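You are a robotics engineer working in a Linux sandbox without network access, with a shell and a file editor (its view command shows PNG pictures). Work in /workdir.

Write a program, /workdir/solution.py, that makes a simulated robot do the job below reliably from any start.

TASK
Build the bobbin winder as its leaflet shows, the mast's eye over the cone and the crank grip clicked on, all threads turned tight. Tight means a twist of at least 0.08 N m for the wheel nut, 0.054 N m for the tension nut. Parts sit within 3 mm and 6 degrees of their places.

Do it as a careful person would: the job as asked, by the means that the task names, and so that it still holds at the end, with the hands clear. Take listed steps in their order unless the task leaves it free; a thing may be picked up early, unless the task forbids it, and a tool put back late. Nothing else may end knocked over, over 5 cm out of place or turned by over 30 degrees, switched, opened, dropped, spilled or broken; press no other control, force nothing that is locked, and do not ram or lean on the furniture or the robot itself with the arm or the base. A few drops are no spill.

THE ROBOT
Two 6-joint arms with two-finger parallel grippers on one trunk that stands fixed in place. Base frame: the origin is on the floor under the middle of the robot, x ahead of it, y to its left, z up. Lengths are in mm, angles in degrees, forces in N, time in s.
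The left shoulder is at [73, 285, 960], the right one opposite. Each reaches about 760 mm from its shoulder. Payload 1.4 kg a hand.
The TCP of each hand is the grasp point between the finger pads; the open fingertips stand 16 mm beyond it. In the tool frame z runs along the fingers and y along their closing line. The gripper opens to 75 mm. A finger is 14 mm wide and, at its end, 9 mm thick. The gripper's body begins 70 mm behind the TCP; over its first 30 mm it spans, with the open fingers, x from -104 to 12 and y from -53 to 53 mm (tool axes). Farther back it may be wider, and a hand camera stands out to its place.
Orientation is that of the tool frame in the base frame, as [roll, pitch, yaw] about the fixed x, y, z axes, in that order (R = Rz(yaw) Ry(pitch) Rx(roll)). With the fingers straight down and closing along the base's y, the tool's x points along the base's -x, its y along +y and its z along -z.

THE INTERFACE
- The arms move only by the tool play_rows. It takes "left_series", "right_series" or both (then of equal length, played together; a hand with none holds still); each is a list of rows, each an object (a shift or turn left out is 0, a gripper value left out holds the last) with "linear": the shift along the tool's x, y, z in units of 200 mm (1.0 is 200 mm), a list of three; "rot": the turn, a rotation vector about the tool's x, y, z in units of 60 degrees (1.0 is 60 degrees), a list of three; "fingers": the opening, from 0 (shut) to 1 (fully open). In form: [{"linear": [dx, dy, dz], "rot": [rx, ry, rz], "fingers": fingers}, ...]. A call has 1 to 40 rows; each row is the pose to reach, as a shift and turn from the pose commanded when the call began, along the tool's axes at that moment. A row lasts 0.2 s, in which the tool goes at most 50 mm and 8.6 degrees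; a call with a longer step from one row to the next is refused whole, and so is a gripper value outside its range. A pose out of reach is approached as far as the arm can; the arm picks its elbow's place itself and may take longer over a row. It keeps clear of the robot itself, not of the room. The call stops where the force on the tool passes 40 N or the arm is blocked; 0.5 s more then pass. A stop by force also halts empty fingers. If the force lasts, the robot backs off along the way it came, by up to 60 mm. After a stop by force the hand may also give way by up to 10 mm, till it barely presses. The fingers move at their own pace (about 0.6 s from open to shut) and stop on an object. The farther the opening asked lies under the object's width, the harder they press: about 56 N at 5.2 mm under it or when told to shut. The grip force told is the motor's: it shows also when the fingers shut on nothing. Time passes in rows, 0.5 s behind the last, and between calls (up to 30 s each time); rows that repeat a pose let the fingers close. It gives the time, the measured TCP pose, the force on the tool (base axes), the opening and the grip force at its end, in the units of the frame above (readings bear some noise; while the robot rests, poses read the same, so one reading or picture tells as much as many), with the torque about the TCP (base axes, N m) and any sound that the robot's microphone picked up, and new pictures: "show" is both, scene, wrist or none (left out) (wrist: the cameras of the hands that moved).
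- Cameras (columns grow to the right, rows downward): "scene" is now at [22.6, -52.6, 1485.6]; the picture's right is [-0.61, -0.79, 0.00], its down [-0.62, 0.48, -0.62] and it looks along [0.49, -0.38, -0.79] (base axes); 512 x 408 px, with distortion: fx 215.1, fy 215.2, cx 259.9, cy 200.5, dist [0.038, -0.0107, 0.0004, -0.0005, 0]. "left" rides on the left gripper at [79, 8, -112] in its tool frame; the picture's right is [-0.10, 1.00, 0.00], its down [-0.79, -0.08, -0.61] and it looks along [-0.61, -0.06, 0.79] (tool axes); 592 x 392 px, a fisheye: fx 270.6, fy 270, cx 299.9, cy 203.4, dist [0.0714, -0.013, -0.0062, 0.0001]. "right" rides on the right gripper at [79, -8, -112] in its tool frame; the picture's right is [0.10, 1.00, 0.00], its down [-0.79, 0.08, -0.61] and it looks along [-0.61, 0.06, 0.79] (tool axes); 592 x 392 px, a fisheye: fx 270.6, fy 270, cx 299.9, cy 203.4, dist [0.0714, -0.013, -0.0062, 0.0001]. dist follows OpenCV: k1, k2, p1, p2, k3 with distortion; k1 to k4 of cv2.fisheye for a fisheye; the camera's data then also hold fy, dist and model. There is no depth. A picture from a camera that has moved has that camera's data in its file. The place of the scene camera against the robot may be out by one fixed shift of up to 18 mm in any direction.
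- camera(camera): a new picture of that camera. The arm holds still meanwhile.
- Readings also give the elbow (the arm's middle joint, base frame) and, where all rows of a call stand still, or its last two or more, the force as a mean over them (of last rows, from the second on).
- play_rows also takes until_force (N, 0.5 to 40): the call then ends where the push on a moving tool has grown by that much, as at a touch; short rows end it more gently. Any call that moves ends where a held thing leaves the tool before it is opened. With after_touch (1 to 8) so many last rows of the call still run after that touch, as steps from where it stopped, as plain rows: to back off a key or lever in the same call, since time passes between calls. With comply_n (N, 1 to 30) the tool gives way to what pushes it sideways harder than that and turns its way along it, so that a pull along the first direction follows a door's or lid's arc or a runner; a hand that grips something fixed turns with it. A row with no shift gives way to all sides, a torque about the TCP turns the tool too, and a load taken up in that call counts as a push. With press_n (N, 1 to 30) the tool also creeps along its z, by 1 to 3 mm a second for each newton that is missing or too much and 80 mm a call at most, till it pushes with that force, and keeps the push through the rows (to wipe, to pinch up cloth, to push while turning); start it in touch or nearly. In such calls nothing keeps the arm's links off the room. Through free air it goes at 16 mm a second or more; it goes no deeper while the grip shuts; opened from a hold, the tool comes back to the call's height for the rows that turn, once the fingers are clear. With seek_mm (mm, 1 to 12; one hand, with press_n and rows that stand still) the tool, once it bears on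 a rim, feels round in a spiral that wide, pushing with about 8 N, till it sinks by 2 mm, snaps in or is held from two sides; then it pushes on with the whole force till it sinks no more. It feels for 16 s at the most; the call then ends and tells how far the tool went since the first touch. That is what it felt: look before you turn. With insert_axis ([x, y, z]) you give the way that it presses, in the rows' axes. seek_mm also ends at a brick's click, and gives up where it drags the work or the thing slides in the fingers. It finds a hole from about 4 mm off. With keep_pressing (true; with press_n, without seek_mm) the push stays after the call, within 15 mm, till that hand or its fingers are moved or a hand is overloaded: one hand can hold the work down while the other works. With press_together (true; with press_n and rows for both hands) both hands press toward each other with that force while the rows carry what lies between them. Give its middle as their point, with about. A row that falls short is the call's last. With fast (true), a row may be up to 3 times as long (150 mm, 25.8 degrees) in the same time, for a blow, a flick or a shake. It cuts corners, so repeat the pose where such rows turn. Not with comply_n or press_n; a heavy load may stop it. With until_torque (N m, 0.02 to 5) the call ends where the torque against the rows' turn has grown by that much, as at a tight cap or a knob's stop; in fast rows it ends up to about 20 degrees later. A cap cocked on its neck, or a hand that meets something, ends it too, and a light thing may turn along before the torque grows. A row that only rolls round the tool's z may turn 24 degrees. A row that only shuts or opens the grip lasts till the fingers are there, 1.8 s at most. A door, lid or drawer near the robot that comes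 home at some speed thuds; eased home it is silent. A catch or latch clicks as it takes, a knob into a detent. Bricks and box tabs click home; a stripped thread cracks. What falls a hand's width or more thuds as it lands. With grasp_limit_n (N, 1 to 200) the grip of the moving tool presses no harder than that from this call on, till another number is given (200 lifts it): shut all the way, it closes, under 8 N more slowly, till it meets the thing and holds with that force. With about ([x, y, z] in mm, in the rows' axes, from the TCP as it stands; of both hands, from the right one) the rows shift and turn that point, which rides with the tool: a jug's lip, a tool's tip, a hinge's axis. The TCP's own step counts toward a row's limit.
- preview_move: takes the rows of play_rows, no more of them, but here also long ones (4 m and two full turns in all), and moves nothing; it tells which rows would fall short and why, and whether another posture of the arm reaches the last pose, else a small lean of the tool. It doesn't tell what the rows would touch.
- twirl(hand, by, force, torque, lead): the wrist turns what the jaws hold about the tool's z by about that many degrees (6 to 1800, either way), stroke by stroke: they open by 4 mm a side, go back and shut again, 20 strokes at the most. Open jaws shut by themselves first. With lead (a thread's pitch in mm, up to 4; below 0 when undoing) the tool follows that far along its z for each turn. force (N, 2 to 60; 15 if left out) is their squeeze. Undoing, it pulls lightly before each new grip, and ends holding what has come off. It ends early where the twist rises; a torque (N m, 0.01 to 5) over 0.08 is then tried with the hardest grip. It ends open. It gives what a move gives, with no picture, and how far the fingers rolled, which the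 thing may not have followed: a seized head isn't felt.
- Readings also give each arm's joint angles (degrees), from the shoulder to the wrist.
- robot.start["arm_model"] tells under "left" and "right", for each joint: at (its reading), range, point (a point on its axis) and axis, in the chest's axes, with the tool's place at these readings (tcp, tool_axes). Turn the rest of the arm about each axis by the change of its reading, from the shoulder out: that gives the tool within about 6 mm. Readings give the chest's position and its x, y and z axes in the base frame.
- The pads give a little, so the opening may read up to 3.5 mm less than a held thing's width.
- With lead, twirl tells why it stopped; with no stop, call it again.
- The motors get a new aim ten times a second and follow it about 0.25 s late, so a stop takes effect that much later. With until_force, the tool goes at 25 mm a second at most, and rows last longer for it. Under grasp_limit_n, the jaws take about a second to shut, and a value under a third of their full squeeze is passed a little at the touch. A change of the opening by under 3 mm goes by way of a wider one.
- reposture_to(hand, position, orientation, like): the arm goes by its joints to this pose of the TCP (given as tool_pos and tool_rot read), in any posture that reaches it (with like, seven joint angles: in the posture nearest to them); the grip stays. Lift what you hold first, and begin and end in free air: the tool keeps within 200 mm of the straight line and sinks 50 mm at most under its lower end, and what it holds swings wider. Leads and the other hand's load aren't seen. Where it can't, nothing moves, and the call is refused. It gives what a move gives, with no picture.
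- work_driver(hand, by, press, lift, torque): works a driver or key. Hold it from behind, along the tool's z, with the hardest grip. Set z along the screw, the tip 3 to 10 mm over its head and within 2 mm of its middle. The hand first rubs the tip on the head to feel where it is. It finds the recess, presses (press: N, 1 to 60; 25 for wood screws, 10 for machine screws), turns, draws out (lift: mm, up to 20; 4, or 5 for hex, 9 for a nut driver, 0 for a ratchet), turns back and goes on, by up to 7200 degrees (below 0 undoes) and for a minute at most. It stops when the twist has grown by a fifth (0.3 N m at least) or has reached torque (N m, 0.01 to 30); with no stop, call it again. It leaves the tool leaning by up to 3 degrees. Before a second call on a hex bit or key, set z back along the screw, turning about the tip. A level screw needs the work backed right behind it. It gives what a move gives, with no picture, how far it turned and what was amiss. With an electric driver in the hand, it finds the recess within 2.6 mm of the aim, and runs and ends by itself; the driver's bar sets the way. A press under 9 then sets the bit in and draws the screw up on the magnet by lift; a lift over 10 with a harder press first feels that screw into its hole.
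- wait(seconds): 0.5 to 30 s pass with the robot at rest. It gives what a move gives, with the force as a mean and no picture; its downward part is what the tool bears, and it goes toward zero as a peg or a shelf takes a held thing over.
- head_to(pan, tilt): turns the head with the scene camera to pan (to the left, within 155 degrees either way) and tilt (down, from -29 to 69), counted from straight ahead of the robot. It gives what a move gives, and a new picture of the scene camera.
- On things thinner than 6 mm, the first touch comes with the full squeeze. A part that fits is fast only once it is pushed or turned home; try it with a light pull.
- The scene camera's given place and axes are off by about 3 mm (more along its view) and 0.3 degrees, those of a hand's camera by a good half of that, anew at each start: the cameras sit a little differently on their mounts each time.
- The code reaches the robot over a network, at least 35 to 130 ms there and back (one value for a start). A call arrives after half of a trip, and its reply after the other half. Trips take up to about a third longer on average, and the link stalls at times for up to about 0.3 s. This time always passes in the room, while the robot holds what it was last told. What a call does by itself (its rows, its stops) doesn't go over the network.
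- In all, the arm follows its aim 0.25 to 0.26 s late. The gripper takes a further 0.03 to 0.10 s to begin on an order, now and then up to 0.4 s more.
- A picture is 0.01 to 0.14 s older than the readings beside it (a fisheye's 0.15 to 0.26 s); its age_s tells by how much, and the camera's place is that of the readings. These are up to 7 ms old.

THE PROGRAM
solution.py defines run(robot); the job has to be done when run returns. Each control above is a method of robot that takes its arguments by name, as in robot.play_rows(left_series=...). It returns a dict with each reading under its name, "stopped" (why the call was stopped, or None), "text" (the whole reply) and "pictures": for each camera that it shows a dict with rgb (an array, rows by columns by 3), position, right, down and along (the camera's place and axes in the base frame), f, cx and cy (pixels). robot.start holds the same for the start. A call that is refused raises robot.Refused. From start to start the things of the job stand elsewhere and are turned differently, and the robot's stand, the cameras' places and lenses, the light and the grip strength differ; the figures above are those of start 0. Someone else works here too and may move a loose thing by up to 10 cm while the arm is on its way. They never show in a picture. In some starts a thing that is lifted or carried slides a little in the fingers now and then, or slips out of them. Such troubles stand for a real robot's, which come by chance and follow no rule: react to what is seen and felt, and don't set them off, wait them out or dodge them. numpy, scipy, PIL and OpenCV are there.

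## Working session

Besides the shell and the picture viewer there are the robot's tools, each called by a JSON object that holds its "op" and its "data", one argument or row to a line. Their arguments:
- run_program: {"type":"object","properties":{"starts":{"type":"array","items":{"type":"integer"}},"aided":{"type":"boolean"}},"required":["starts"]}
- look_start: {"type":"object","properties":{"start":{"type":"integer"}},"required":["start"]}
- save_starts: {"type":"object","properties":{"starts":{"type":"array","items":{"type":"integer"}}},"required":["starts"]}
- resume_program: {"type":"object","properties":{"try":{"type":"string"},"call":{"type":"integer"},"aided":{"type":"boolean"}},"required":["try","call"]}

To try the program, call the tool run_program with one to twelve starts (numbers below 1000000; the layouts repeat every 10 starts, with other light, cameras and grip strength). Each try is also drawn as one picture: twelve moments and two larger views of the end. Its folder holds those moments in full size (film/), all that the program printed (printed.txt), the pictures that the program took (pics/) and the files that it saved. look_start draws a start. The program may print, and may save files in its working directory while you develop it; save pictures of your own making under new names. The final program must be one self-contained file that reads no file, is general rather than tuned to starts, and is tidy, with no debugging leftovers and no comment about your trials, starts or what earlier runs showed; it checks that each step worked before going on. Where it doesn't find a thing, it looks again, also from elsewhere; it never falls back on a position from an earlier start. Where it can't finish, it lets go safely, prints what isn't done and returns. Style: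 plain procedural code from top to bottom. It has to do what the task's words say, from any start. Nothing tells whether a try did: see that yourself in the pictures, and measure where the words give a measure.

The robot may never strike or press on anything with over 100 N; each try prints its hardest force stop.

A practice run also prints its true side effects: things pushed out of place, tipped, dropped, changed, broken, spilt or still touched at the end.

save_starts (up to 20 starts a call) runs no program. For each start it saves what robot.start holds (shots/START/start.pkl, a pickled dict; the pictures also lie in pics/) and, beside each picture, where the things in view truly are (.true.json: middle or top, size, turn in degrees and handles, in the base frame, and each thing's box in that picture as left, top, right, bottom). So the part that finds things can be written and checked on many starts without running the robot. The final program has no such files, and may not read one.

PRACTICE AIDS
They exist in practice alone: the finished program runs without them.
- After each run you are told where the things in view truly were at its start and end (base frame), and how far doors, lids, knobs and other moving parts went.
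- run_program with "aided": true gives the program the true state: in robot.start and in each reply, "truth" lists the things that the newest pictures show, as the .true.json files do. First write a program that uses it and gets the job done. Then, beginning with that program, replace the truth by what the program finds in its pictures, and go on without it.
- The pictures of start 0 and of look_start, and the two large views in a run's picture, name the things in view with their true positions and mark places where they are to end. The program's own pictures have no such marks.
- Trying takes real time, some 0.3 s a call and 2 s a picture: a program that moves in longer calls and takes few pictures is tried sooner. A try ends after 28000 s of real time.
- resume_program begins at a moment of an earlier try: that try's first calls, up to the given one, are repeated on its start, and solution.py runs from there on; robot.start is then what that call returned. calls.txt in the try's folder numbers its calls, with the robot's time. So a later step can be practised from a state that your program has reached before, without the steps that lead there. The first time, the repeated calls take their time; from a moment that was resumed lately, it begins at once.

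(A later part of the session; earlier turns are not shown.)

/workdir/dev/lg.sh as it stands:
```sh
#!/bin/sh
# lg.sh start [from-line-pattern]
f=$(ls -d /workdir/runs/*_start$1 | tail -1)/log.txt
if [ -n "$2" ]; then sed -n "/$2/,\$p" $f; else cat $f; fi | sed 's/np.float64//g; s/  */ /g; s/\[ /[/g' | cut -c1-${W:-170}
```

```bash
cd /workdir; cat src/f_find.py src/g_plan.py
```

```text
# ------------------------------------------------------------------ finding the parts

def on_bench(points, margin=0.0):
    """Which points lie over the part of the bench where the winder's parts can be."""
    x, y = np.moveaxis(apply(inv(job.bench), points)[..., :2], -1, 0)
    return (x > -430 + margin) & (x < 200) & (y > margin - job.wall) & (y < 160 - margin) & (
        apply(inv(job.leaflet), points)[..., 0] < 200 * (y < (inv(job.bench) @ job.leaflet)[1, 3] - LEAFLET_WIDTH / 2) - margin)


def tints(view):
    """For each pixel, how much lighter, redder and yellower than the table it is."""
    if not hasattr(view, "tints"):
        r, g, b = np.moveaxis(np.log(view.rgb.astype(np.float32) + 10), 2, 0)
        image = np.dstack([(r + g + b) / 3, r - g, g - b])
        uv = np.stack(np.meshgrid(np.arange(4, image.shape[1], 8.0), np.arange(4, image.shape[0], 8.0)), -1)
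        table = shown(view, uv) & on_bench(at_height(view, uv, TABLE), 15).reshape(uv.shape[:2])
        cells = sample(image, uv)
        usual = np.median(cells[table if table.sum() > 20 else shown(view, uv)], 0)
        plain = (table & np.all(abs(cells - usual) < (0.35, 0.06, 0.06), -1)).astype(np.float32)
        light = cv2.GaussianBlur(plain * (cells[..., 0] - usual[0]), (0, 0), 4) / (cv2.GaussianBlur(plain, (0, 0), 4) + 0.02)
        view.tints = image - usual
        view.tints[..., 0] -= cv2.resize(light, image.shape[1::-1])
    return view.tints


def silhouette(view, shape, T, cover):
    """Pixels that a shape at T covers, and the solids in cover leave open."""
    corners = pixels(view, np.vstack([apply(s.T, np.array([(x, y, z) for x in (-1, 1) for y in (-1, 1) for z in s.z[[0, -1]]])
                                            * np.r_[s.half + s.r.max(), 1]) for s in placed(shape, T)]))
    low, high = corners.min(0), corners.max(0)
    step = max(np.sqrt(np.prod(high - low) / 500), 0.7)
    uv = np.stack(np.meshgrid(np.arange(low[0], high[0], step), np.arange(low[1], high[1], step)), -1).reshape(-1, 2)
    uv = uv[shown(view, uv)] if len(uv) else uv
    if len(uv) < 10:
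        return uv[:0]
    eye, along = view.T[:3, 3], rays(view, uv)
    covered = np.any([hides(s, eye + 1000 * along, eye) for s in placed(shape, T)], 0)
    for s in cover:
        covered &= ~hides(s, eye + (norm(T[:3, 3] - eye) - 12) * along, eye)
    return uv[covered]


def likeness(tint, kind):
    """How well pixels match the colour of this kind of thing, from 0 to 1."""
    light, red, yellow = LOOKS[kind]
    hue = np.exp(-0.5 * ((tint[..., 1] - red) ** 2 + (tint[..., 2] - yellow) ** 2) / (0.05 + 0.22 * np.hypot(red, yellow)) ** 2)
    return hue * np.clip(tint[..., 0] / light, 0, 1) if light else hue


def sharpness(view, points):
    """How well a picture shows these points; zero where it doesn't."""
    eye = view.T[:3, 3]
    over_trunk = eye[0] + (points[..., 0] - eye[0]) * (eye[2] - 855) / (eye[2] - points[..., 2]) < 172
    return shown(view, pixels(view, points)) * ~(over_trunk & (eye[2] > 855)) * (200 / norm(points - eye, axis=-1)) ** 3


def best_views(views, point, count):
    rated = sorted(((sharpness(view, point + [(0, 0, 0), (12, 0, 0), (-12, 0, 0), (0, 12, 0), (0, -12, 0)]).min(), i)
                    for i, view in enumerate(views)), reverse=True)
    return [views[i] for rate, i in rated[:count] if rate > 0.15 * rated[0][0]]


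def blur_of(view, thing):
    """The doubt about the camera's own pose, as it bears on a thing in the picture."""
    return np.diag(np.repeat([0.3, 0.5 + norm(thing.T[:3, 3] - view.T[:3, 3]) / 200], 3) ** 2)


def fit_thing(view, thing, search=0.0):
    cover = others(thing, thing.T[:3, 3])
    found = fit(view, thing.shape, thing.T, thing.doubt + blur_of(view, thing), search, cover)
    covered = silhouette(view, thing.shape, found.T, cover)
    found.colour = likeness(sample(tints(view), covered), thing.kind).mean() if len(covered) else 0.0
    found.good = found.score > 0.42 and found.colour > 0.15
    return found


def sight(view, thing, search=0.0):
    """Fits a thing in a picture; a good fit corrects its pose and narrows the doubt about it."""
    found, blur = fit_thing(view, thing, search), blur_of(view, thing)
    if found.good:
        weight = found.info - found.info @ np.linalg.solve(found.info + inv(blur), found.info)
        thing.T = thing.T @ motion(thing.doubt @ np.linalg.solve(thing.doubt + blur, step_of(inv(thing.T) @ found.T)))
        thing.doubt = inv(inv(thing.doubt) + weight)
    return found


def suppose(thing, T, across, tipping=0.3, high=0.3):
    """Takes a thing to be at T, give or take so many mm across, degrees of tipping and mm in height."""
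    round_ = lean(T) < 20 and thing.kind not in ("board", "block", "wheel", "mast")
    frame = np.kron(np.eye(2), T[:3, :3])
    thing.T, thing.doubt = T, frame.T @ np.diag(np.square([tipping, tipping, 0.3 if round_ else 3, across, across, high])) @ frame


def middle_of(thing):
    return apply(thing.T, (-12, -8, 90) if thing.kind == "mast" else (0, 0, thing.shape[0].z[-1] / 2))


CELL = 2.0
BENCH_GRID = np.stack(np.meshgrid(np.arange(-450, 200, CELL), np.arange(-640, 180, CELL), [0], indexing="ij"), -1)[:, :, 0]


def bench_map(views, kind, height):
    """Points of the bench at this height, and how much all pictures together show this kind's colour there."""
    points = apply(job.bench, BENCH_GRID + height * UP)
    total, weights = np.zeros(points.shape[:2]), np.full(points.shape[:2], 0.01)
    for view in views:
        if height not in view.maps:
            view.maps[height] = pixels(view, points).astype(np.float32), sharpness(view, points).astype(np.float16)
        uv, weight = view.maps[height]
        total += weight * cv2.remap(likeness(tints(view), kind).astype(np.float32), uv, None, cv2.INTER_LINEAR)
        weights += weight
    return points, (total / weights).astype(np.float32)


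def patches(views, kind, height, half, radius, count, taken):
    """Level poses, best first, of patches of this kind's colour that have the form of a rounded slab."""
    points, like = bench_map(views, kind, height)
    side = np.arange(-int((max(half) + radius + 14) / CELL), int((max(half) + radius + 14) / CELL) + 1) * CELL
    cells, yaws, scores = np.stack(np.meshgrid(side, side, indexing="ij"), -1), np.arange(0, 180, min(180, 330 / (max(half) + 1e-9))), []
    for yaw in yaws:
        out = norm(np.maximum(abs(cells @ turn("z", yaw)[:2, :2]) - half, 0), axis=-1) - radius
        inside, around = out < 0, (out > 4) & (out < 12)
        scores.append(cv2.filter2D(like, -1, (inside / inside.sum() - 1.3 * around / around.sum()).astype(np.float32)))
    best, found = np.max(scores, 0) * on_bench(points) * np.exp(-(np.maximum(BENCH_GRID[..., 1] - 20, 0) / 70) ** 2), []
    for thing in taken:
        s = placed(thing.shape, thing.T)[0]
        best[norm(np.maximum(abs(apply(inv(s.T), points))[..., :2] - s.half, 0), axis=-1) < s.r.max() + 3] = 0
    while len(found) < count and best.max() > 0.04:
        i, j = np.unravel_index(np.argmax(best), best.shape)
        yaw = heading(job.bench[:3, 0]) + yaws[np.argmax([score[i, j] for score in scores])]
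        found.append((best[i, j], shift(*points[i, j, :2], TABLE) @ turn("z", yaw)))
        best[norm(points - points[i, j], axis=-1) < radius + max(half) + 10] = 0
    return found


def judge(views, thing, search):
    """A guess: how well the thing, as it is supposed to be, explains its best pictures, and its fitted pose."""
    fits = [sight(view, thing, search) for view in best_views(views, middle_of(thing), 3)]
    return Record(rating=sum(found.score + 0.25 * found.colour for found in fits) / (len(fits) + 0.1), T=thing.T, doubt=thing.doubt)


def upright(thing):
    return thing.T is not None and lean(thing.T) < 20


def first(kind):
    return next((thing for thing in job.things if thing.kind == kind and thing.T is not None), None)


def turn_to_crank(views, wheel):
    """Turns the wheel's pose to where the light top of its crank pin shows."""
    poses, light = wheel.T @ turn("z", np.arange(0, 360, 1.5)), 0
    tops = apply(poses, [(*CRANK, CRANK_TOP)])[:, 0]
    for view in best_views(views, wheel.T[:3, 3], 3):
        tint = cv2.GaussianBlur(tints(view), (0, 0), 1.2)
        top, foot = (sample(tint, pixels(view, tops - down * UP)) for down in (0, 13))
        free = ~np.any([np.zeros(len(tops), bool)] + [hides(s, tops, view.T[:3, 3], 3) for s in others(wheel, tops[0]) + placed(wheel.shape[:1], wheel.T)], 0)
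        rim = sample(tint, pixels(view, np.roll(tops, 7, 0))) + sample(tint, pixels(view, np.roll(tops, -7, 0)))
        light = light + free * shown(view, pixels(view, tops)) * (top[:, 0] - rim[:, 0] / 2 - 0.3 * abs(top[:, 1]) + 0.15 * rim[:, 1])
    wheel.T = poses[np.argmax(light)]


def guess_upright(views, thing):
    """Guesses about a thing that stands on the table or on one of the board's stands."""
    body, board = thing.shape[0], first("board")
    taken = [t for t in job.things if t is not thing and upright(t) and (t is not board or LOOKS[thing.kind] == WOOD)]
    found, guesses = patches(views, thing.kind, 6 * round(min(0.6 * body.z[-1], 24) / 6), body.half, body.r.max(), 9, taken), []
    places = [(strength, T) for strength, T in found if strength > 0.25 * found[0][0]]
    if board and thing.kind in ("washer", "disc"):
        places += [(0.8, T) for T in board.T @ shift(np.array([-60, 0, 60]), 0, STAND)
                   if all(norm((T - t.T)[:2, 3]) > 15 for t in taken)]
    for strength, T in places:
        suppose(thing, T, 7)
        if thing.kind == "wheel":
            judge(views, thing, 16)
            turn_to_crank(views, thing)
            suppose(thing, thing.T, 4)
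        guesses.append(judge(views, thing, 6 + 0.3 * max(body.r.max(), body.z[-1] / 2, body.half.min())))
        guesses[-1].rating += 0.25 * strength
    return guesses


def guess_rod(views, rod):
    """Guesses about the rod in either end of its block."""
    guesses, block = [], first("block")
    for x in (-25, 25) if block else ():
        suppose(rod, block.T @ shift(x, 0, 6), 1.5, 1.5)
        guesses.append(judge(views, rod, 3))
    return guesses


def ridge(views, starts, ends, radius):
    """How clearly the pictures show a thin bar between each start and end."""
    total = 0
    for view in views:
        points = starts[..., None, :] + np.linspace(0.1, 0.9, 14)[:, None] * (ends - starts)[..., None, :]
        across = unit(np.cross((ends - starts)[..., None, :], points - view.T[:3, 3]))
        uv = pixels(view, points)
        step = pixels(view, points + across) - uv
        reach = radius + 2 / norm(step, axis=-1, keepdims=True)
        middle, left, right = (sample(tints(view), uv + side * reach * step) for side in (0, 1, -1))
        contrast = np.minimum(norm(middle - left, axis=-1), norm(middle - right, axis=-1)) - 2 * abs(middle[..., 1:]).max(-1) * 0.2
        total = total + (np.clip(contrast, 0, 0.3) * shown(view, uv)).mean(-1)
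    return total / max(len(views), 1) / 0.3


def guess_mast(views, mast):
    """Guesses about the lying mast: first its black foot, then its stem, then its arm."""
    guesses, taken = [], [t for t in job.things if t is not mast and upright(t) and t.kind not in ("block", "rod")]
    for strength, foot in patches(views, "tyre", 6, np.array([16.0, 0.0]), 4.5, 5, taken):
        yaw, rise, side = (a.ravel() for a in np.meshgrid(np.r_[-13:14, 167:194], np.arange(-2, 13, 2.0), (-2, 0, 2)))
        poses = foot @ turn("z", yaw) @ shift(0, side, 5) @ turn("y", 90 - rise) @ shift(0, 0, -MAST_FOOT / 2)
        near = best_views(views, foot[:3, 3], 4)
        stems = ridge(near, apply(poses, [(0, 0, MAST_FOOT)])[:, 0], apply(poses, [(0, 0, MAST_TOP)])[:, 0], 2) - rise / 300
        if stems.max() > 0.15:
            roll, along = (a.ravel() for a in np.meshgrid(np.arange(0, 360, 4.0), np.arange(-9, 10, 1.5)))
            poses = poses[np.argmax(stems)] @ shift(0, 0, along) @ turn("z", roll)
            bend, eye = np.moveaxis(apply(poses, [(0, 0, MAST_TOP), (*MAST_EYE, MAST_TOP)]), 1, 0)
            arms = ridge(best_views(views, bend.mean(0), 4), bend, eye, 2) * (eye[:, 2] > TABLE + 1) - (eye[:, 2] - TABLE) / 500
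            suppose(mast, poses[np.argmax(arms)], 4, 3.5, 1.5)
            guesses.append(judge(views, mast, 0))
            guesses[-1].rating += 0.2 * (strength + stems.max() + arms.max())
    return guesses


def guesses_about(views, thing):
    guesses = {"mast": guess_mast, "rod": guess_rod}.get(thing.kind, guess_upright)(views, thing)
    thing.T = None
    return sorted(guesses, key=lambda guess: -guess.rating)


def find(views, thing):
    """Finds a thing in these pictures; where they leave a doubt, it adds closer ones of the likeliest places."""
    checked = []
    for _ in range(6):
        guesses = guesses_about(views, thing)
        if not guesses:
            return False
        best = guesses[0]
        rival = max([g.rating for g in guesses if norm((g.T - best.T)[:3, 3]) > 15 and thing.kind != "disc"], default=0)
        unchecked = [g for g in guesses if all(norm((g.T - T)[:3, 3]) > 25 for T in checked)]
        if best.rating > max(0.8, rival + 0.2) or best.rating > 0.7 and not any(g is best for g in unchecked):
            thing.T, thing.doubt = best.T, best.doubt
            return True
        if not unchecked:
            return False
        thing.T = unchecked[0].T
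        checked.append(thing.T)
        views.append(look_at(middle_of(thing), 200, before=best_views(views, middle_of(thing), 1), skip=[thing]))
    thing.T = None
    return False


def find_parts(views):
    """Finds the plainest things first, since they tell where the others can't be."""
    for kind in ("wheel", "cone", "board", "block", "rod", "washer", "disc", "disc", "seat", "crank grip", "bobbin",
                 "tension nut", "tyre", "wheel nut", "mast", "spindle", "spring"):
        find(views, new_thing(kind))


# ------------------------------------------------------------------ choosing a grasp

# For each kind: its width where it is held, and how far over its foot the fingers' lowest corner may be.
GRIPS = {"washer": (22, [-2]), "wheel": (26, [13]), "wheel nut": (22, [2]), "crank grip": (17, [17]),
         "spindle": (18, [12]), "tyre": (27, [2]), "bobbin": (20, [1]), "disc": (26, [-2]), "spring": (11, [4]),
         "tension nut": (18, [2]), "rod": (6, [35, 50, 65]), "seat": (20, [10]), "cone": (29, [45, 62]),
         "mast": (4, [48, 70, 95, 120])}
MAST_ARM_HOLDS = [SHAPES["mast"][2].T @ shift(0, 0, along) for along in (10, 25, 40)]
TILTS, SPINS = np.r_[-150:-20:10, -20:60:5, 60:151:10], np.arange(0, 360, 10.0)
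PAD = 9.0           # from the TCP to the middle of the fingertips
MARGIN = 14.0       # by which the fingers open wider than a part
LIFT = 40.0
HOPELESS = 200.0    # a cost at which a move isn't tried


def grasps_of(part, T):
    """Tool poses in the frame of a part at T, by hold and tilt, and by spin."""
    holds = [shift(0, 0, low) for low in GRIPS[part.kind][1]] + (MAST_ARM_HOLDS if part.kind == "mast" else [])
    holds = np.array([hold @ turn("z", heading((T @ hold)[2])) for hold in holds])
    height = 7 * (abs(np.cos(np.radians(TILTS))) + abs(np.sin(np.radians(TILTS))))
    tilted = shift(0, 0, height) @ pointing(0, TILTS) @ shift(0, 0, -PAD)
    return (holds[:, None, None] @ turn("z", SPINS) @ tilted[:, None]).reshape(-1, len(SPINS), 4, 4)


def floor_under(points, below, part):
    """The height of the table, or of the highest flat top lower than below, under each point."""
    floor = np.full(points.shape[:-1], TABLE)
    for thing in job.things:
        for s in placed(thing.shape[:1], thing.T) if thing is not part and upright(thing) else ():
            if s.r[0] + s.half.min() > 20:
                top = s.T[2, 3] + s.z[1]
                over = norm(np.maximum(abs(apply(inv(s.T), points)[..., :2]) - s.half, 0), axis=-1) < s.r[0] + 2
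                floor = np.where(over & (top < below), np.maximum(floor, top), floor)
    return floor


def over_floor(tools, part):
    """How far the tools must be raised to clear what the part lies on, and how far the fingertips then reach under their middle."""
    tips = apply(tools, [(x, side * (GRIPS[part.kind][0] / 2 + y), 16) for y in (1, 6) for side in (1, -1) for x in (7, -7)])
    middle = apply(tools, [(0, 0, PAD)])[..., 2]
    floor = floor_under(tips, middle + 2, part)
    lift = np.maximum((floor - tips[..., 2]).max(-1), 0)
    higher = np.maximum(tips[..., :2, 2].min(-1), tips[..., 2:4, 2].min(-1))
    return lift, np.maximum(middle[..., 0], floor.max(-1) + 3) - lift - higher


def tools_for(part, T, grasps):
    return shift(0, 0, over_floor(T @ grasps, part)[0]) @ T @ grasps


def backed_off(tools):
    return shift(0, 0, 12) @ tools @ shift(0, 0, -40)


def crowding(middles, radii, slabs):
    """The cost of coming near the slabs; the first axis counts the poses along one way."""
    return 30 * np.sum(np.exp(-np.maximum(clearance(middles, radii, slabs, 15.0).min(0), -12) / 3) - np.exp(-5), -1)


def rate_tools(hand, tools, part, rise, slabs, own=()):
    """The cost of coming to each tool pose with open fingers, and of going up from it by rise."""
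    ways = np.array([shift(0, 0, 4) @ tools, tools @ shift(0, 0, -18), backed_off(tools)]
                    + [shift(0, 0, up) @ tools for up in np.linspace(0, rise, int(rise / 30) + 2)[1:]])
    q = joints_for(hand, ways)
    room, cost = room_in_joints(hand, q).min(0), np.full(tools.shape[:-2], np.inf)
    fine = (room > 0) & (tools[..., 2, 2] < 0.1)
    for some in np.array_split(np.flatnonzero(fine), fine.sum() // 400 + 1) if fine.any() else ():
        joints, count = q.reshape(len(ways), -1, 6)[:, some], 2 * len(FINGER_BALLS)
        middles, radii = arm_balls(hand, joints, hand_balls(GRIPS[part.kind][0] + MARGIN))
        cost.flat[some] = (crowding(middles[..., :count, :], radii[:count], slabs[1:]) + crowding(middles[:3], radii, own)
                           + crowding(middles[..., count:, :], radii[count:] + 3, slabs)
                           + np.maximum(8 - room.flat[some], 0) + np.sum((joints[0, :, 4:] / (45, 75)) ** 2, -1))
    return cost


def rate_sight(hand, tools, spots, part):
    """The cost of what stands between the hand's camera and these spots."""
    eyes = (tools @ mount(hand))[..., :3, 3]
    return 1.5 * np.maximum(8 - sight_gaps(eyes, spots[..., None, :], obstacles(skip=[part], room=False)), 0)


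def rate_taking(hand, part, T, skip=()):
    """The grasps with which a part at T can be taken, and their costs."""
    grasps = grasps_of(part, T)
    tools, bite = tools_for(part, T, grasps), over_floor(T @ grasps, part)[1]
    cost, fine = np.full(bite.shape, np.inf), bite > 0.3
    cost[fine] = 40 * np.exp(-bite[fine] / 1.2) + rate_tools(
        hand, tools[fine], part, LIFT, obstacles(hand, [part, *skip], parked=True), slabs_of([(s, 0) for s in placed(part.shape, T)]))
    fine = cost < HOPELESS
    if fine.any():
        cost[fine] += rate_sight(hand, tools[fine], apply(tools[fine], [(0, 0, PAD)])[:, 0], part)
    if len(part.shape) == 1:
        fine &= cost == cost.min(1, keepdims=True)
    order = np.argsort(cost[fine])[:200]
    return grasps[fine][order], cost[fine][order]


def rate_aiming(hand, grasps):
    """The cost of guiding a part's foot in these grasps: the camera must show it, and steeply."""
    eye = grasps @ mount(hand)
    slant = np.degrees(np.arccos(unit(eye[..., :3, 3])[..., 2]))
    sideways, down, _ = np.moveaxis(unit(inv(eye)[..., :3, 3]), -1, 0)
    return ((slant / 55) ** 8 + (norm(grasps[..., :3, 3], axis=-1) / 50) ** 2
            + 200 * np.maximum(np.maximum(down - 0.15, -0.55 - down), np.maximum(abs(sideways) - 0.4, 0)))


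def rate_putting(hand, part, grasps, goal):
    """The cost of bringing the part to each of the goal's poses (columns) in each grasp (rows)."""
    tools = goal.poses @ grasps[:, None]
    cost = rate_tools(hand, tools, part, goal.rise, obstacles(hand, [part], parked=True)) + goal.costs
    fine = cost < HOPELESS
    if goal.step and fine.any():
        up = shift(0, 0, goal.step.mouth - goal.step.rest + 4)
        cost[fine] += rate_sight(hand, up @ tools[fine], (up @ goal.poses[0])[:3, 3], part)
        cost += rate_aiming(hand, grasps)[:, None]
    return cost


def with_stroke(cost):
    """Adds to the cost of each spin that of turning on clockwise from it."""
    ahead = np.maximum.accumulate([np.roll(cost, k, -1) for k in range(1, 17)])
    return cost + 0.6 * np.minimum(ahead - np.minimum(cost, HOPELESS), 60).clip(0).mean(0)


def rate_carrying(part, T, goal):
    """For each of the goal's poses, the best plan to bring the part there from T."""
    plans = [Record(cost=np.inf, to=to) for to in goal.poses]
    for hand in HANDS:
        grasps, taking = rate_taking(hand, part, T)
        if len(grasps):
            putting = rate_putting(hand, part, grasps, goal)
            costs = taking[:, None] + (with_stroke(putting) if goal.step and goal.step.twist else putting)
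            for plan, column in zip(plans, costs.T):
                if column.min() < plan.cost:
                    vars(plan).update(cost=column.min(), hand=hand, grasp=grasps[np.argmin(column)])
    return sorted(plans, key=lambda plan: plan.cost)


def goal_of(step, part):
    """The poses in which a step may leave its part, with their costs and the height to come down from."""
    yaws, costs = SPINS, 0.0
    if step.kind == "wheel":
        yaws = np.arange(100.0, 261, 20)
        costs = (abs(wrap(heading(job.base.T[:3, 0]) + yaws - heading(-job.base.T[:3, 3]))) / 60) ** 2
    if step.kind == "mast":
        yaws = np.array([yaw for yaw in (0, 90, 180, 270) if part.seat is None or abs(wrap(yaw - heading(part.seat[:3, 0]))) > 45])
        costs = 30.0 * (yaws != 0)
    place = apply(first(step.host).T, (*step.at, step.rest))
    return Record(poses=pose(job.base.T[:3, :3], place) @ turn("z", yaws), costs=costs, rise=step.top - step.rest + 15, step=step)


def free_places(part, count):
    """A goal of some poses in which the part can rest on the table, away from everything else."""
    rests = np.eye(4)[None]
    if part.kind == "wheel":
        rests = turn("z", np.arange(0, 360, 45))
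    if part.kind == "mast":
        rests = (turn("z", np.arange(0, 360, 20))[:, None] @ shift(-90, 0, 5.6) @ turn("y", 91)
                 @ turn("z", np.array([94, -94]) - heading(MAST_EYE))).reshape(-1, 4, 4)
    x, y = np.meshgrid(np.arange(-400, -20, 20.0), np.arange(60 - job.wall, -10, 20.0))
    poses = (job.bench @ shift(x.ravel(), y.ravel(), 0)[:, None] @ rests).reshape(-1, 4, 4)
    poses[:, 2, 3] += TABLE - job.bench[2, 3]
    poses = np.random.default_rng(len(job.sightings)).permutation(poses)[:4000]
    balls = part_balls(part.shape)
    middles = apply(poses, balls[:, :3])
    gaps = clearance(middles, balls[:, 3], obstacles(skip=[part])[1:], 70.0).min(-1)
    reach = np.min([norm(middles.mean(1) - shoulder(hand), axis=-1) for hand in HANDS], 0)
    costs = 40 * np.exp(-gaps / 14) + 100 * (~on_bench(middles, 25).all(1) | (middles[..., 0].min(1) < 270) | (gaps < 12))
    chosen = np.argsort(np.round((costs + ((reach - 460) / 60) ** 2) / 5), kind="stable")[:count]
    return Record(poses=poses[chosen], costs=costs[chosen], rise=LIFT, step=None)


def plan_detour(part, goal):
    """The best plan to lay the part down elsewhere, with the cost of taking it on from there to the goal."""
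    plans = [plan for plan in rate_carrying(part, part.T, free_places(part, 60 if part.kind == "mast" else 12))[:14] if plan.cost < HOPELESS]
    for plan in plans:
        plan.onward = min(rate_carrying(part, plan.to, goal)[0].cost, HOPELESS) if goal else 0.0
    return min(plans, key=lambda plan: plan.cost + plan.onward, default=None)


def hindrance(part):
    """The loose thing that lies on the part or on the base, or badly hinders taking the part, or None."""
    def cost_without(skip):
        return min(np.min(rate_taking(hand, part, part.T, skip)[1], initial=HOPELESS) for hand in HANDS)

    balls, cost = part_balls(placed(part.shape, part.T)), cost_without([])
    over_base = np.vstack([part_balls(placed([bar((-110, y, 10), (120, y, 10), 6)], job.base.T)) for y in (-48, -24, 0, 24, 48)])
    balls = np.vstack([balls, over_base])
    for thing in sorted(job.things, key=lambda t: t.kind != "mast"):
        if thing is not part and thing.kind in GRIPS and thing.T is not None and thing.seat is None:
            slabs = slabs_of([(s, 0) for s in placed(thing.shape, thing.T)])
            on_top = clearance(balls[:, :3] + np.arange(4, 60, 5)[:, None, None] * UP, balls[:, 3], slabs).min() < 1
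            near = norm(middle_of(thing) - middle_of(part)) < 220
            if on_top and not upright(thing) or near and cost > 30 and cost_without([thing]) < cost - 25:
                return thing
    return None
```

```bash
cd /workdir; cat dev/common.py dev/lag.py dev/moves.py; ls runs; W=200 dev/lg.sh 40 | head -120
```

```text
import sys,glob,pickle,time,os
for f in sorted(glob.glob('/workdir/src/*.py')): exec(compile(open(f).read(),f,'exec'),globals())
np.set_printoptions(precision=2,suppress=True,linewidth=200)
def canvas(view,sc=2,g=.7):
    im=cv2.resize(view.rgb[...,::-1],None,fx=sc,fy=sc,interpolation=cv2.INTER_CUBIC); return (255*(im/255.)**g).astype(np.uint8)
def dots(im,uv,sc,col=(0,255,0),r=12):
    for p in np.reshape(uv,(-1,2)):
        if abs(p).max()<2000: cv2.circle(im,tuple(np.round(((p+.5)*sc-.5)*16).astype(int)),r,col,-1,cv2.LINE_AA,4)
def draw(im,view,shape,T,sc,col=(0,255,0),cover=(),r=12): dots(im,visible_edges(view,shape,T,cover)[1],sc,col,r)
def sheet(ims,cols,name='/workdir/out/a.png'):
    H=max(i.shape[0] for i in ims);W=max(i.shape[1] for i in ims)
    ims=[np.pad(i,((0,H-i.shape[0]),(0,W-i.shape[1]),(0,0))) for i in ims]
    while len(ims)%cols: ims.append(ims[0]*0)
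    cv2.imwrite(name,np.vstack([np.hstack(ims[i:i+cols]) for i in range(0,len(ims),cols)]))
def label(im,t,at=(3,14),col=(0,255,255)):
    im=np.ascontiguousarray(im); cv2.putText(im,str(t),tuple(map(int,at)),0,.45,col,1,cv2.LINE_AA); return im
def load(run):
    run=sorted(glob.glob(f'/workdir/runs/{run}*'))[-1]; out=[]
    with open(run+'/calls.pkl','rb') as f:
        while True:
            try: out.append(pickle.load(f))
            except Exception: break
    return run,out
def get_view(run,L,n,hand=None):
    v=[e for e in L if e[0]=='view' and e[1]==n and (hand is None or e[2]['hand']==hand)][-1]; d=v[2]; cam=d['hand'] or 'scene'
    ns=[e[1] for e in L if e[0]=='call' and cam in e[4]['pictures']]; fs=sorted(glob.glob(f'{run}/pics/*_{cam}.png'),key=lambda f:int(os.path.basename(f).split('_')[0]))
    pic=dict([e for e in L if e[0]=='call' and e[1]==n][0][4]['pictures'][cam]); pic['rgb']=cv2.imread(fs[ns.index(n)-len(ns)])[...,::-1].copy()
    job.arms={h:Record(fault=f if len(f)==14 else np.r_[f+np.r_[0,-1.7,1.5,-1.4,np.zeros(8)],0,0],mount=m,q=d.get('q'),play=d.get('play'),width=d.get('width'),holds=None) for h,(f,m) in v[3].items()}
    view=view_of(pic,d['hand']); view.n=n; return view
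def reading(r,h): return pose(Rotation.from_euler('xyz',r[h+'_tool_rot'],degrees=True).as_matrix(),r[h+'_tool_pos'])
def crop(v,shape,T,p,half=13,size=220,raw=False,cover=(),more=()):
    c=pixels(v,apply(T,p)); d=norm(apply(T,p)-v.T[:3,3]); hp=half*270/d; sc=size/2/hp
    M=np.array([[sc,0,size/2-sc*c[0]],[0,sc,size/2-sc*c[1]]]); im=cv2.warpAffine(v.rgb[...,::-1],M,(size,size),flags=cv2.INTER_CUBIC).astype(float)
    lo,hi=np.percentile(im,[1,98]); im=(255*np.clip((im-lo*.6)/(hi-lo*.6+1),0,1)**.8).astype(np.uint8)
    if not raw:
        for (sh,TT,cv),col in zip([(shape,T,cover)]+list(more),[(0,0,255),(0,255,0),(255,255,0),(255,0,255)]*9):
            for u in visible_edges(v,sh,TT,cv)[1]:
                if abs(M@np.r_[u,1]).max()<2000: cv2.circle(im,tuple(np.round((M@np.r_[u,1])*16).astype(int)),13,col,-1,cv2.LINE_AA,4)
    return im[::-1,::-1].copy()
def dimfit(make,P,free,items,spread,iters=4,prior=1.5):
    """items: records with view,T,cover. Gauss-Newton on the shape's numbers with poses free."""
    from scipy.spatial import cKDTree
    P=dict(P); P0=dict(P)
    for it in range(iters):
        H=np.eye(len(free))/prior**2; g=np.array([(P0[k]-P[k])/prior**2 for k in free]); sc=[]
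        for m in items:
            v=m.view; T0=getattr(m,'T0',m.T); f=fit_edges(v,lambda at:visible_edges(v,make(P),at,m.cover),m.T,spread,(3,2,2),T0); m.T=f.T; m.score=f.score; sc.append(f.score)
            E,uv,nn=visible_edges(v,make(P),m.T,m.cover)
            if len(E)<10: continue
            reach=3 if it<iters-2 else 2
            off,con=nearest_edges(v.rgb.astype(np.float32),uv,nn,reach); w=np.clip(con/.06,0,1)**2/(1+(off/(.3*reach+.2))**2)**2*E[:,9]
            moved=project(v,apply(inv(v.T)@m.T,E[:,:3]+.05*np.eye(3)[:,None])); sl=np.sum((moved-uv)*nn,-1).T/.05
            Jp=np.column_stack([np.radians(np.cross(E[:,:3],sl)),sl]); Jd=[]
            for k in free:
                E2=outline(v,make({**P,k:P[k]+.05}),m.T); d,i=cKDTree(np.c_[E2[:,:3],E2[:,6:9]*2]).query(np.c_[E[:,:3],E[:,6:9]*2]); dd=E2[i,:3]-E[:,:3]; dd-=np.sum(dd*E[:,3:6],1,keepdims=True)*E[:,3:6]
                Jd.append(np.where(norm(dd,axis=1)<.08,np.sum(dd*sl,1)/.05,0))
            Jd=np.array(Jd).T; A=Jp.T@(Jp*w[:,None])+np.diag(1/np.square(spread)); B=Jp.T@(Jd*w[:,None])
            H+=Jd.T@(Jd*w[:,None])-B.T@np.linalg.solve(A,B); g+=Jd.T@(w*off)-B.T@np.linalg.solve(A,Jp.T@(w*off)-step_of(inv(T0)@m.T)/np.square(spread))
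        st=np.linalg.solve(H,g)
        for k,s in zip(free,st): P[k]+=float(np.clip(1.3*s,-1,1))
    print('score',np.round(np.mean(sc),3),len(items),{k:(round(P[k],2),round(float(s),2)) for k,s in zip(free,np.sqrt(np.diag(inv(H))))})
    return P
import sys; sys.path.insert(0,'dev'); import pickle
exec(open('src/a_geometry.py').read()); exec(open('src/c_arm.py').read())
np.set_printoptions(precision=2,suppress=True,linewidth=200)
def P(p,r): return pose(Rotation.from_euler('xyz',r,degrees=True).as_matrix(),p)
for run in ['006_start20','006_start21','006_start22','006_start24','006_start27','006_start28','006_start29']:
  L=pickle.load(open(f'runs/{run}/log.pkl','rb'))
  for h in HANDS:
    for mode in (0,1):
        D=[];prev=None;E=np.eye(4)
        for l in L:
            if l['h']!=h: continue
            r=l['r']; M=P(r[h+'_tool_pos'],r[h+'_tool_rot']); C=pose(l['cmd'][1],l['cmd'][0])
            if l['tag']=='sync' and mode: E=M@inv(C)
            q=joints_for(h,M); a=joints_for(h,E@C)
            if prev is not None and l['tag']!='sync': D.append((a-q,q-prev))
            prev=q
        if len(D)<15: continue
        lag,dq=[np.array([d[i] for d in D]) for i in range(2)]; out=[]
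        for j in range(6):
            m=abs(dq[:,j])>1; A=np.c_[np.sign(dq[m,j]),np.ones(m.sum())]; x=np.linalg.lstsq(A,lag[m,j],rcond=None)[0]; out.append(np.r_[x,np.std(A@x-lag[m,j])])
        if np.array(out)[:,2].max()<3: print(run,h,mode,len(D),*np.array(out).T)
print(L[0]['r']['text'])
exec(open('/workdir/dev/common.py').read())
run,L=load(sys.argv[1]); lo,hi=map(int,sys.argv[2].split('-')); last={}
for e in L:
    if e[0]!='call': continue
    r=e[4]; ch=[]
    for t in r.get('truth',[]):
        k=t['name']
        if k=='tension disc': continue
        if k in last and norm(np.subtract(last[k],t['centre']))>2.5: ch.append((k,last[k],t['centre']))
        last[k]=t['centre']
    if lo<=e[1]<=hi and (ch or len(sys.argv)>3):
        h=[h for h in HANDS if h+'_series' in e[3]]
        print(e[1],e[2],*( [h[0],r['clock'],r[h[0]+'_tool_pos'],r[h[0]+'_joint angles'],r[h[0]+'_wrist_force']] if h else []),r.get('stopped') or '',ch or '')
002_start1
003_start0
004_start0
005_start0
005_start10
006_start20
006_start21
006_start22
006_start23
006_start24
006_start25
006_start26
006_start27
006_start28
006_start29
007_start3
009_start23
010_start20
010_start23
011_start23
012_start23
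013_start23
014_start30
014_start31
014_start32
014_start33
014_start34
014_start35
014_start36
014_start37
014_start38
014_start39
015_start40
015_start43
015_start47
[43 93] left [0. -1.7 1.5 -1.4 0. 0. -0.1 0.1 0.2 -0.1 -0.5 4.7 0. -0.5] 0
[43 93] right [0. -1.1 1.3 -0.7 -2.2 0.6 -0.1 0.1 0. -0.3 0.6 -3.1 0. -0.7] 9
[43 93] base off [0. 0. -0.25 8.02 -0.52 0. ] wall 592.0
[43 93] find wheel True 8 [1.3 4.2 -0.1 0. -162. ]
[45 102] find cone True 9 [3.6 2.8 0.4 0. 121. ]
[47 110] find board True 10 [397.7 57.7 -71. 92. 159. ]
[47 110] find block True 10 [68.8 -79.1 -71. 92. 159. ]
[49 117] find rod True 11 [-0.5 0.4 -0.4 0. 1. ]
[49 117] find washer True 11 [1.3 -0.1 -0.4 0. 2. ]
[49 117] find disc True 11 [1.3 0.5 -0.5 0. 2. ]
[49 117] find disc True 11 [1. 1. -0.5 0. 2. ]
[49 117] find seat True 11 [1.7 3.5 -0. 0. 157. ]
[53 133] find crank grip True 13 [1. 0.3 -0. 0. -159. ]
[53 133] find bobbin True 13 [1.4 1.4 -0. 0. 66. ]
[53 133] find tension nut True 13 [2. 1.5 -0. 0. -11. ]
[53 133] find tyre True 13 [1.4 1. -0.4 0. -44. ]
[53 133] find wheel nut True 13 [0.4 2.1 -0.5 0. 107. ]
[53 133] find mast True 13 [-2.8 1. 5.6 92. 159. ]
[55 143] find spindle True 14 [-0.5 1.2 -0.5 0. 148. ]
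[57 149] find spring True 15 [2.6 1.1 -0. 0. 129. ]
[57 149] CHECKPOINT survey
[57 149] STEP 0 washer 0
[59 156] see washer inspect sc 0.93 col 0.94 moved [-0.2 -0.9 0.6]
[59 156] pick washer right tilt 25 at [-0. 4. 15.]
[61 160] see washer pick sc 0.77 col 0.78 moved [1. 0.6 0.9]
[64 164] see washer pick sc 0.76 col 0.69 moved [-1.2 -0.6 0.5]
[67 168] see washer pick sc 0.69 col 0.69 moved [-0.6 -0.1 0.5]
[70 172] see washer pick sc 0.71 col 0.7 moved [0. -0.4 -0.1]
[73 176] see washer pick sc 0.7 col 0.7 moved [0.6 0.5 -0.4]
[76 180] picked w 20.3 sc 0.71 slip [0.2 0. 0. 0.1 -0.2 0.3] err [0.7 1. -2.1 0. 1. ]
[78 184] near [-0.4 -0.2 19.3] true [-0.4 0.8 18.5 0. -20. ] lean 0.2 slip [0.1 -0.2 0.4] sc 0.74 0.75 F [-1. 0. -0.]
[81 188] near [-0.5 -0. 4.2] true [-0.4 0.8 3.5 0. -20. ] lean 0.2 slip [-0. -0.2 0.3] sc 0.71 0.74 F [-0. 1. 0.]
[83 191] touch [-0.2 0.4 -4.7] true [-0.2 1.8 -5.5 0. -20. ] lean 0.3 slip [-0. -0.2 0.3] sc 0.76 0.73 F [-1. -0. 3.]
[86 195] near [0.8 -1.2 4.2] true [0.5 -0.3 3.5 0. -20. ] lean 0.7 slip [-0.1 -0.2 0.3] sc 0.67 0.74 F [0. -0. -0.]
[89 199] near [0.4 -0.3 6. ] true [0.6 0.7 5.5 0. -21. ] lean 0.2 slip [-0. -0.2 0.3] sc 0.71 0.73 F [-1. 0. -1.]
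[92 203] near [0.3 0.3 6.1] true [-0.2 1.8 5.5 0. -20. ] lean 0.2 slip [-0. -0.2 0.3] sc 0.69 0.73 F [0. -0. -1.]
[95 207] near [0.2 -1.6 3.9] true [0.5 -0.3 3.5 0. -21. ] lean 0.3 slip [-0.1 -0.2 0.3] sc 0.68 0.75 F [-1. -0. 0.]
[98 212] near [0.1 -1.2 2.8] true [-0.5 -0.2 2.5 0. -20. ] lean 0.2 slip [-0. -0.2 0.3] sc 0.72 0.73 F [1. 1. 0.]
[100 214] touch [0.3 -0.2 -5.1] true [-0.4 0.8 -5.5 0. -20. ] lean 0.4 slip [0.1 -0.2 0.3] sc 0.74 0.73 F [-2. -0. 1.]
[102 217] touch [-0.1 -0.1 -29.9] true [-0.5 -0.2 -29.5 13. -36. ] lean 10.6 slip [0. -0. -0.] sc 0.69 0.65 F [-2. 1. 2.]
[105 224] touch [0.1 -0.1 -34.2] true [-0.5 -0.2 -34.5 13. -36. ] lean 11.0 slip [-0.1 0. -0. ] sc 0.76 0.67 F [-1. 1. 3.]
[109 229] mounted washer 0.73 86 [52.1 -0.1 20.4] lean 0.5
[109 229] seated True true [-0.4 0.8 20.5 0. -37. ]
[109 229] CHECKPOINT washer
[109 229] STEP 1 wheel 0
[111 234] see wheel inspect sc 0.77 col 0.86 moved [1.8 -1.8 1.8]
[111 234] see wheel inspect sc 0.76 col 0.88 moved [0.2 -0.2 1.8]
[111 234] pick wheel right tilt 41 at [2. 5. 30.]
[113 236] see wheel pick sc 0.75 col 0.84 moved [0.3 0.6 1.5]
[116 241] see wheel pick sc 0.67 col 0.69 moved [-0.6 1.6 0.5]
[119 245] see wheel pick sc 0.68 col 0.71 moved [0.6 -0.1 0.5]
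[122 249] picked w 25.1 sc 0.64 slip [-0.2 -0. -0. -0. -0.3 -0.1] err [1.3 2. -2.7 1. -161. ]
[124 255] near [2.1 -1.7 18.4] true [0.5 -0.3 18. 1. -42. ] lean 0.8 slip [0.1 0.3 0.1] sc 0.7 0.71 F [1. 0. -1.]
[127 260] near [0. 0.2 3.8] true [-1.2 2. 3. 0. -42. ] lean 0.1 slip [0. 0.1 0. ] sc 0.64 0.67 F [0. 0. -0.]
[129 262] touch [0.3 0.6 0.9] true [-0.2 1.8 0. 1. -42. ] lean 0.8 slip [0.1 0.2 0. ] sc 0.67 0.65 F [-3. -1. 5.]
[132 267] near [0.7 -3. 4. ] true [-0.7 -1.2 3. 0. -42. ] lean 0.1 slip [0.1 0.2 0. ] sc 0.66 0.64 F [0. -0. -2.]
[135 271] near [0. -2.1 5.6] true [-0.7 -1.2 5. 0. -42. ] lean 0.2 slip [0.1 0.1 -0. ] sc 0.66 0.67 F [-0. 0. -1.]
[138 275] near [1.5 -1.1 5.1] true [0.6 0.7 4. 0. -42. ] lean 0.3 slip [0. 0.2 0. ] sc 0.66 0.65 F [0. -0. -1.]
[141 279] near [1.2 -2.3 4.2] true [0.3 -1.3 3. 0. -42. ] lean 0.2 slip [0. 0.1 0. ] sc 0.66 0.63 F [0. -1. -1.]
[144 283] near [1.2 -2.9 2.2] true [0.3 -1.3 2. 0. -42. ] lean 0.1 slip [0.1 0.2 0. ] sc 0.66 0.62 F [1. -0. 0.]
[146 286] touch [1.2 -1.4 -5.4] true [0.5 -0.3 -6. 0. -42. ] lean 0.3 slip [0.1 0.2 -0. ] sc 0.67 0.63 F [-0. 0. -0.]
[148 289] touch [0.2 0.6 -32.4] true [0.5 -0.3 -32. 0. -42. ] lean 1.0 slip [-0.1 -0. -0. ] sc 0.65 0.65 F [-0. 0. 2.]
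[152 293] mounted wheel 0.65 560 [52.3 -0.2 25.1] lean 0.4
[152 293] seated True true [-0.5 -0.2 25. 0. -42. ]
[152 293] CHECKPOINT wheel
[152 293] STEP 2 wheel nut 0
[154 299] see wheel nut inspect sc 0.69 col 0.43 moved [-0.3 0.2 0.3]
[154 299] pick wheel nut right tilt 25 at [-3. 3. 19.]
[156 303] see wheel nut pick sc 0.77 col 0.82 moved [1.5 -1.2 0.3]
[159 308] see wheel nut pick sc 0.71 col 0.8 moved [-0.6 -0.6 0.1]
[162 311] picked w 19.6 sc 0.75 slip [-0.3 -0.2 -0. 0.2 0. 0.1] err [-0.3 1. 0.1 0. 105. ]
[164 318] near [2.5 1.2 21.2] true [2.6 0.4 22.5 1. -137. ] lean 0.5 slip [0.1 -0. 0.1] sc 0.78 0.76 F [-2. 0. 1.]
[167 322] near [-1. 0.4 -0.7] true [0.5 -0.3 0.5 0. -138. ] lean 0.7 slip [0.2 -0.1 0.1] sc 0.67 0.69 F [2. -0. -1.]
[170 326] near [0.8 -2.9 4.2] true [0.2 -2.3 4.5 1. -139. ] lean 1.0 slip [0.1 -0. 0.1] sc 0.7 0.62 F [1. -1. -0.]
[173 331] near [1. 0.3 4.3] true [1.5 -0.4 5.5 1. -138. ] lean 0.2 slip [0.2 -0.1 0.1] sc 0.7 0.71 F [-1. -0. 0.]
[176 335] near [1.2 -0.1 4.5] true [1.5 -0.4 4.5 1. -139. ] lean 0.0 slip [0.2 -0. 0.1] sc 0.71 0.65 F [1. 0. 0.]
[179 339] near [0.6 0.3 4.5] true [1.6 0.5 4.5 1. -139. ] lean 0.2 slip [0.2 -0. 0.1] sc 0.71 0.66 F [1. 0. 0.]
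[181 341] touch [-0.1 0. -0.7] true [0.6 0.7 0.5 0. -139. ] lean 0.4 slip [0.2 -0.1 0.1] sc 0.68 0.61 F [0. 0. 3.]
[182 346] stroke -150.0 M [-0.02, -0.19, -0.02] lag [-0. -0.1 1.1 -1. 0.2 -0. ] w 19.1 None
[184 348] touch [1.1 0.2 -0.9] true [0.6 0.7 -0.5 0. 71. ] lean 0.1 slip [0.2 0. 0.1] sc 0.78 0.7 F [-2. -1. -5.]
[189 363] stroke -150.0 M [0.03, -0.07, 0.02] lag [-0.1 0.1 -0.2 0.2 -0.3 0.2] w 20.6 None
[193 376] stroke -150.0 M [0.01, 0.04, 0.02] lag [-0.1 0.8 -1.1 0.8 -0.1 0.1] w 21.4 None
[197 388] stroke -150.0 M [-0.02, -0.08, 0.03] lag [-0.1 0. -0.1 0.2 -0.2 0.1] w 19.5 None
[201 401] stroke -150.0 M [0.03, 0.06, 0.03] lag [-0.1 0.7 -0.7 0.5 -0.4 -0.2] w 20.8 None
[205 414] stroke -150.0 M [-0.01, 0.11, 0.03] lag [-0.1 0.3 -0.3 0.5 -0.4 -0.5] w 21.0 None
[209 427] stroke -150.0 M [0.04, 0.02, 0.04] lag [-0.2 0.3 -0.3 0.2 -0. 0.2] w 19.8 None
[213 440] stroke -150.0 M [0.0, -0.01, 0.01] lag [-0.2 1. -1.7 1.2 -0.1 0. ] w 21.2 None
[217 453] stroke -150.0 M [0.05, 0.04, -0.01] lag [-0.2 0.4 -0.6 0.4 -0.3 -0. ] w 21.4 None
[221 466] stroke -150.0 M [0.03, 0.01, 0.02] lag [-0.2 0.7 -1.8 1.6 -0.4 -0.1] w 20.0 None
[225 479] stroke -150.0 M [0.01, 0.04, 0.02] lag [-0.2 0.2 -0.6 0.6 -0.4 -0. ] w 20.9 None
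[229 492] stroke -150.0 M [0.02, 0.0, 0.04] lag [-0.1 0.7 -1.4 1. -0.1 0.1] w 21.4 None
[233 504] stroke -150.0 M [0.02, -0.02, 0.04] lag [-0.1 0.2 -0.5 0.5 -0.3 -0. ] w 20.0 None
[237 516] TEXT stopped in row 11 (right hand): the torque grew by the amount asked; the commanded pose is now the measured one ['stopped in row 11 (right hand): the torque grew by the amount asked; th
[237 516] stroke -150.0 M [0.02, -0.01, -0.12] lag [0. 0. 0. 0. 0. 0.] w 19.9 stopped in row 11 (right hand): the torque grew by the amount asked; the commanded pose is now the measured one
[241 520] mounted wheel nut 0.72 123 [52.2 0.1 51.2] lean 0.3
[241 520] seated True true [0.6 0.7 51.5 0. 11. ]
[241 520] CHECKPOINT wheel nut
[241 520] STEP 3 crank grip 0
[243 525] see crank grip inspect sc 0.72 col 0.92 moved [-1.3 -0.1 -0. ]
[243 525] pick crank grip right tilt 15 at [-2. 0. 34.]
[245 528] see crank grip pick sc 0.71 col 0.9 moved [0.3 0.3 0.2]
[247 532] see crank grip pick sc 0.81 col 0.88 moved [-0.4 0.2 0.2]
[250 535] picked w 15.1 sc 0.8 slip [0. 0.4 0. -0.5 0.1 -0.3] err [0.9 0.8 0.3 0. -159. ]
[252 538] near [0.1 -0.9 20.8] true [0.1 -0.6 21.1 0. -180. ] lean 0.5 slip [-0.6 -0. -0.4] sc 0.82 0.78 F [0. 1. 0.]
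[255 542] near [-1. -0.2 1.5] true [-1.6 -0.3 1.9 0. 179. ] lean 0.3 slip [-0.5 0. -0.3] sc 0.8 0.76 F [1. -1. 0.]
[258 547] near [0.7 -0.8 1.3] true [0.5 -0.6 1.7 0. -180. ] lean 0.4 slip [-0.5 0. -0.4] sc 0.79 0.77 F [0. 0. -0.]
[261 551] near [0.3 -0.2 4.3] true [-0.4 -0.4 4.5 0. 179. ] lean 0.1 slip [-0.5 -0. -0.3] sc 0.79 0.76 F [0. -0. -1.]
[263 554] touch [0.8 1. -7.1] true [0.7 0.7 -6.6 0. 179. ] lean 0.3 slip [-0.5 0. -0.3] sc 0.76 0.79 F [-1. 0. -1.]
[264 557] TEXT None ['heard: snap']
[264 557] push 8 F [0.6 -0.7 3.7] tool [552.9 -278.6 807.5]
[266 562] push 14 F [-0.4 -0.1 11.1] tool [551.5 -279. 805.9]
[268 567] push 22 F [0.4 -0.2 19.6] tool [550.4 -279.2 804.5]
[270 573] push 30 F [0.5 0.6 26. ] tool [546.9 -279.8 799.2]
[271 576] TROUBLE the crank grip didn't click
[272 578] TEXT None ['heard: pop']
[279 592] laid crank grip [460. -376. 740.] err [1.2 1. 0. 0. -153. ]
[279 592] STEP 3 crank grip 1
[281 595] see crank grip inspect sc 0.73 col 0.93 moved [-1.2 -0.6 -0.1]
[281 595] pick crank grip right tilt 15 at [-2. 1. 34.]
[283 599] see crank grip pick sc 0.72 col 0.87 moved [0.7 0.1 0.3]
```

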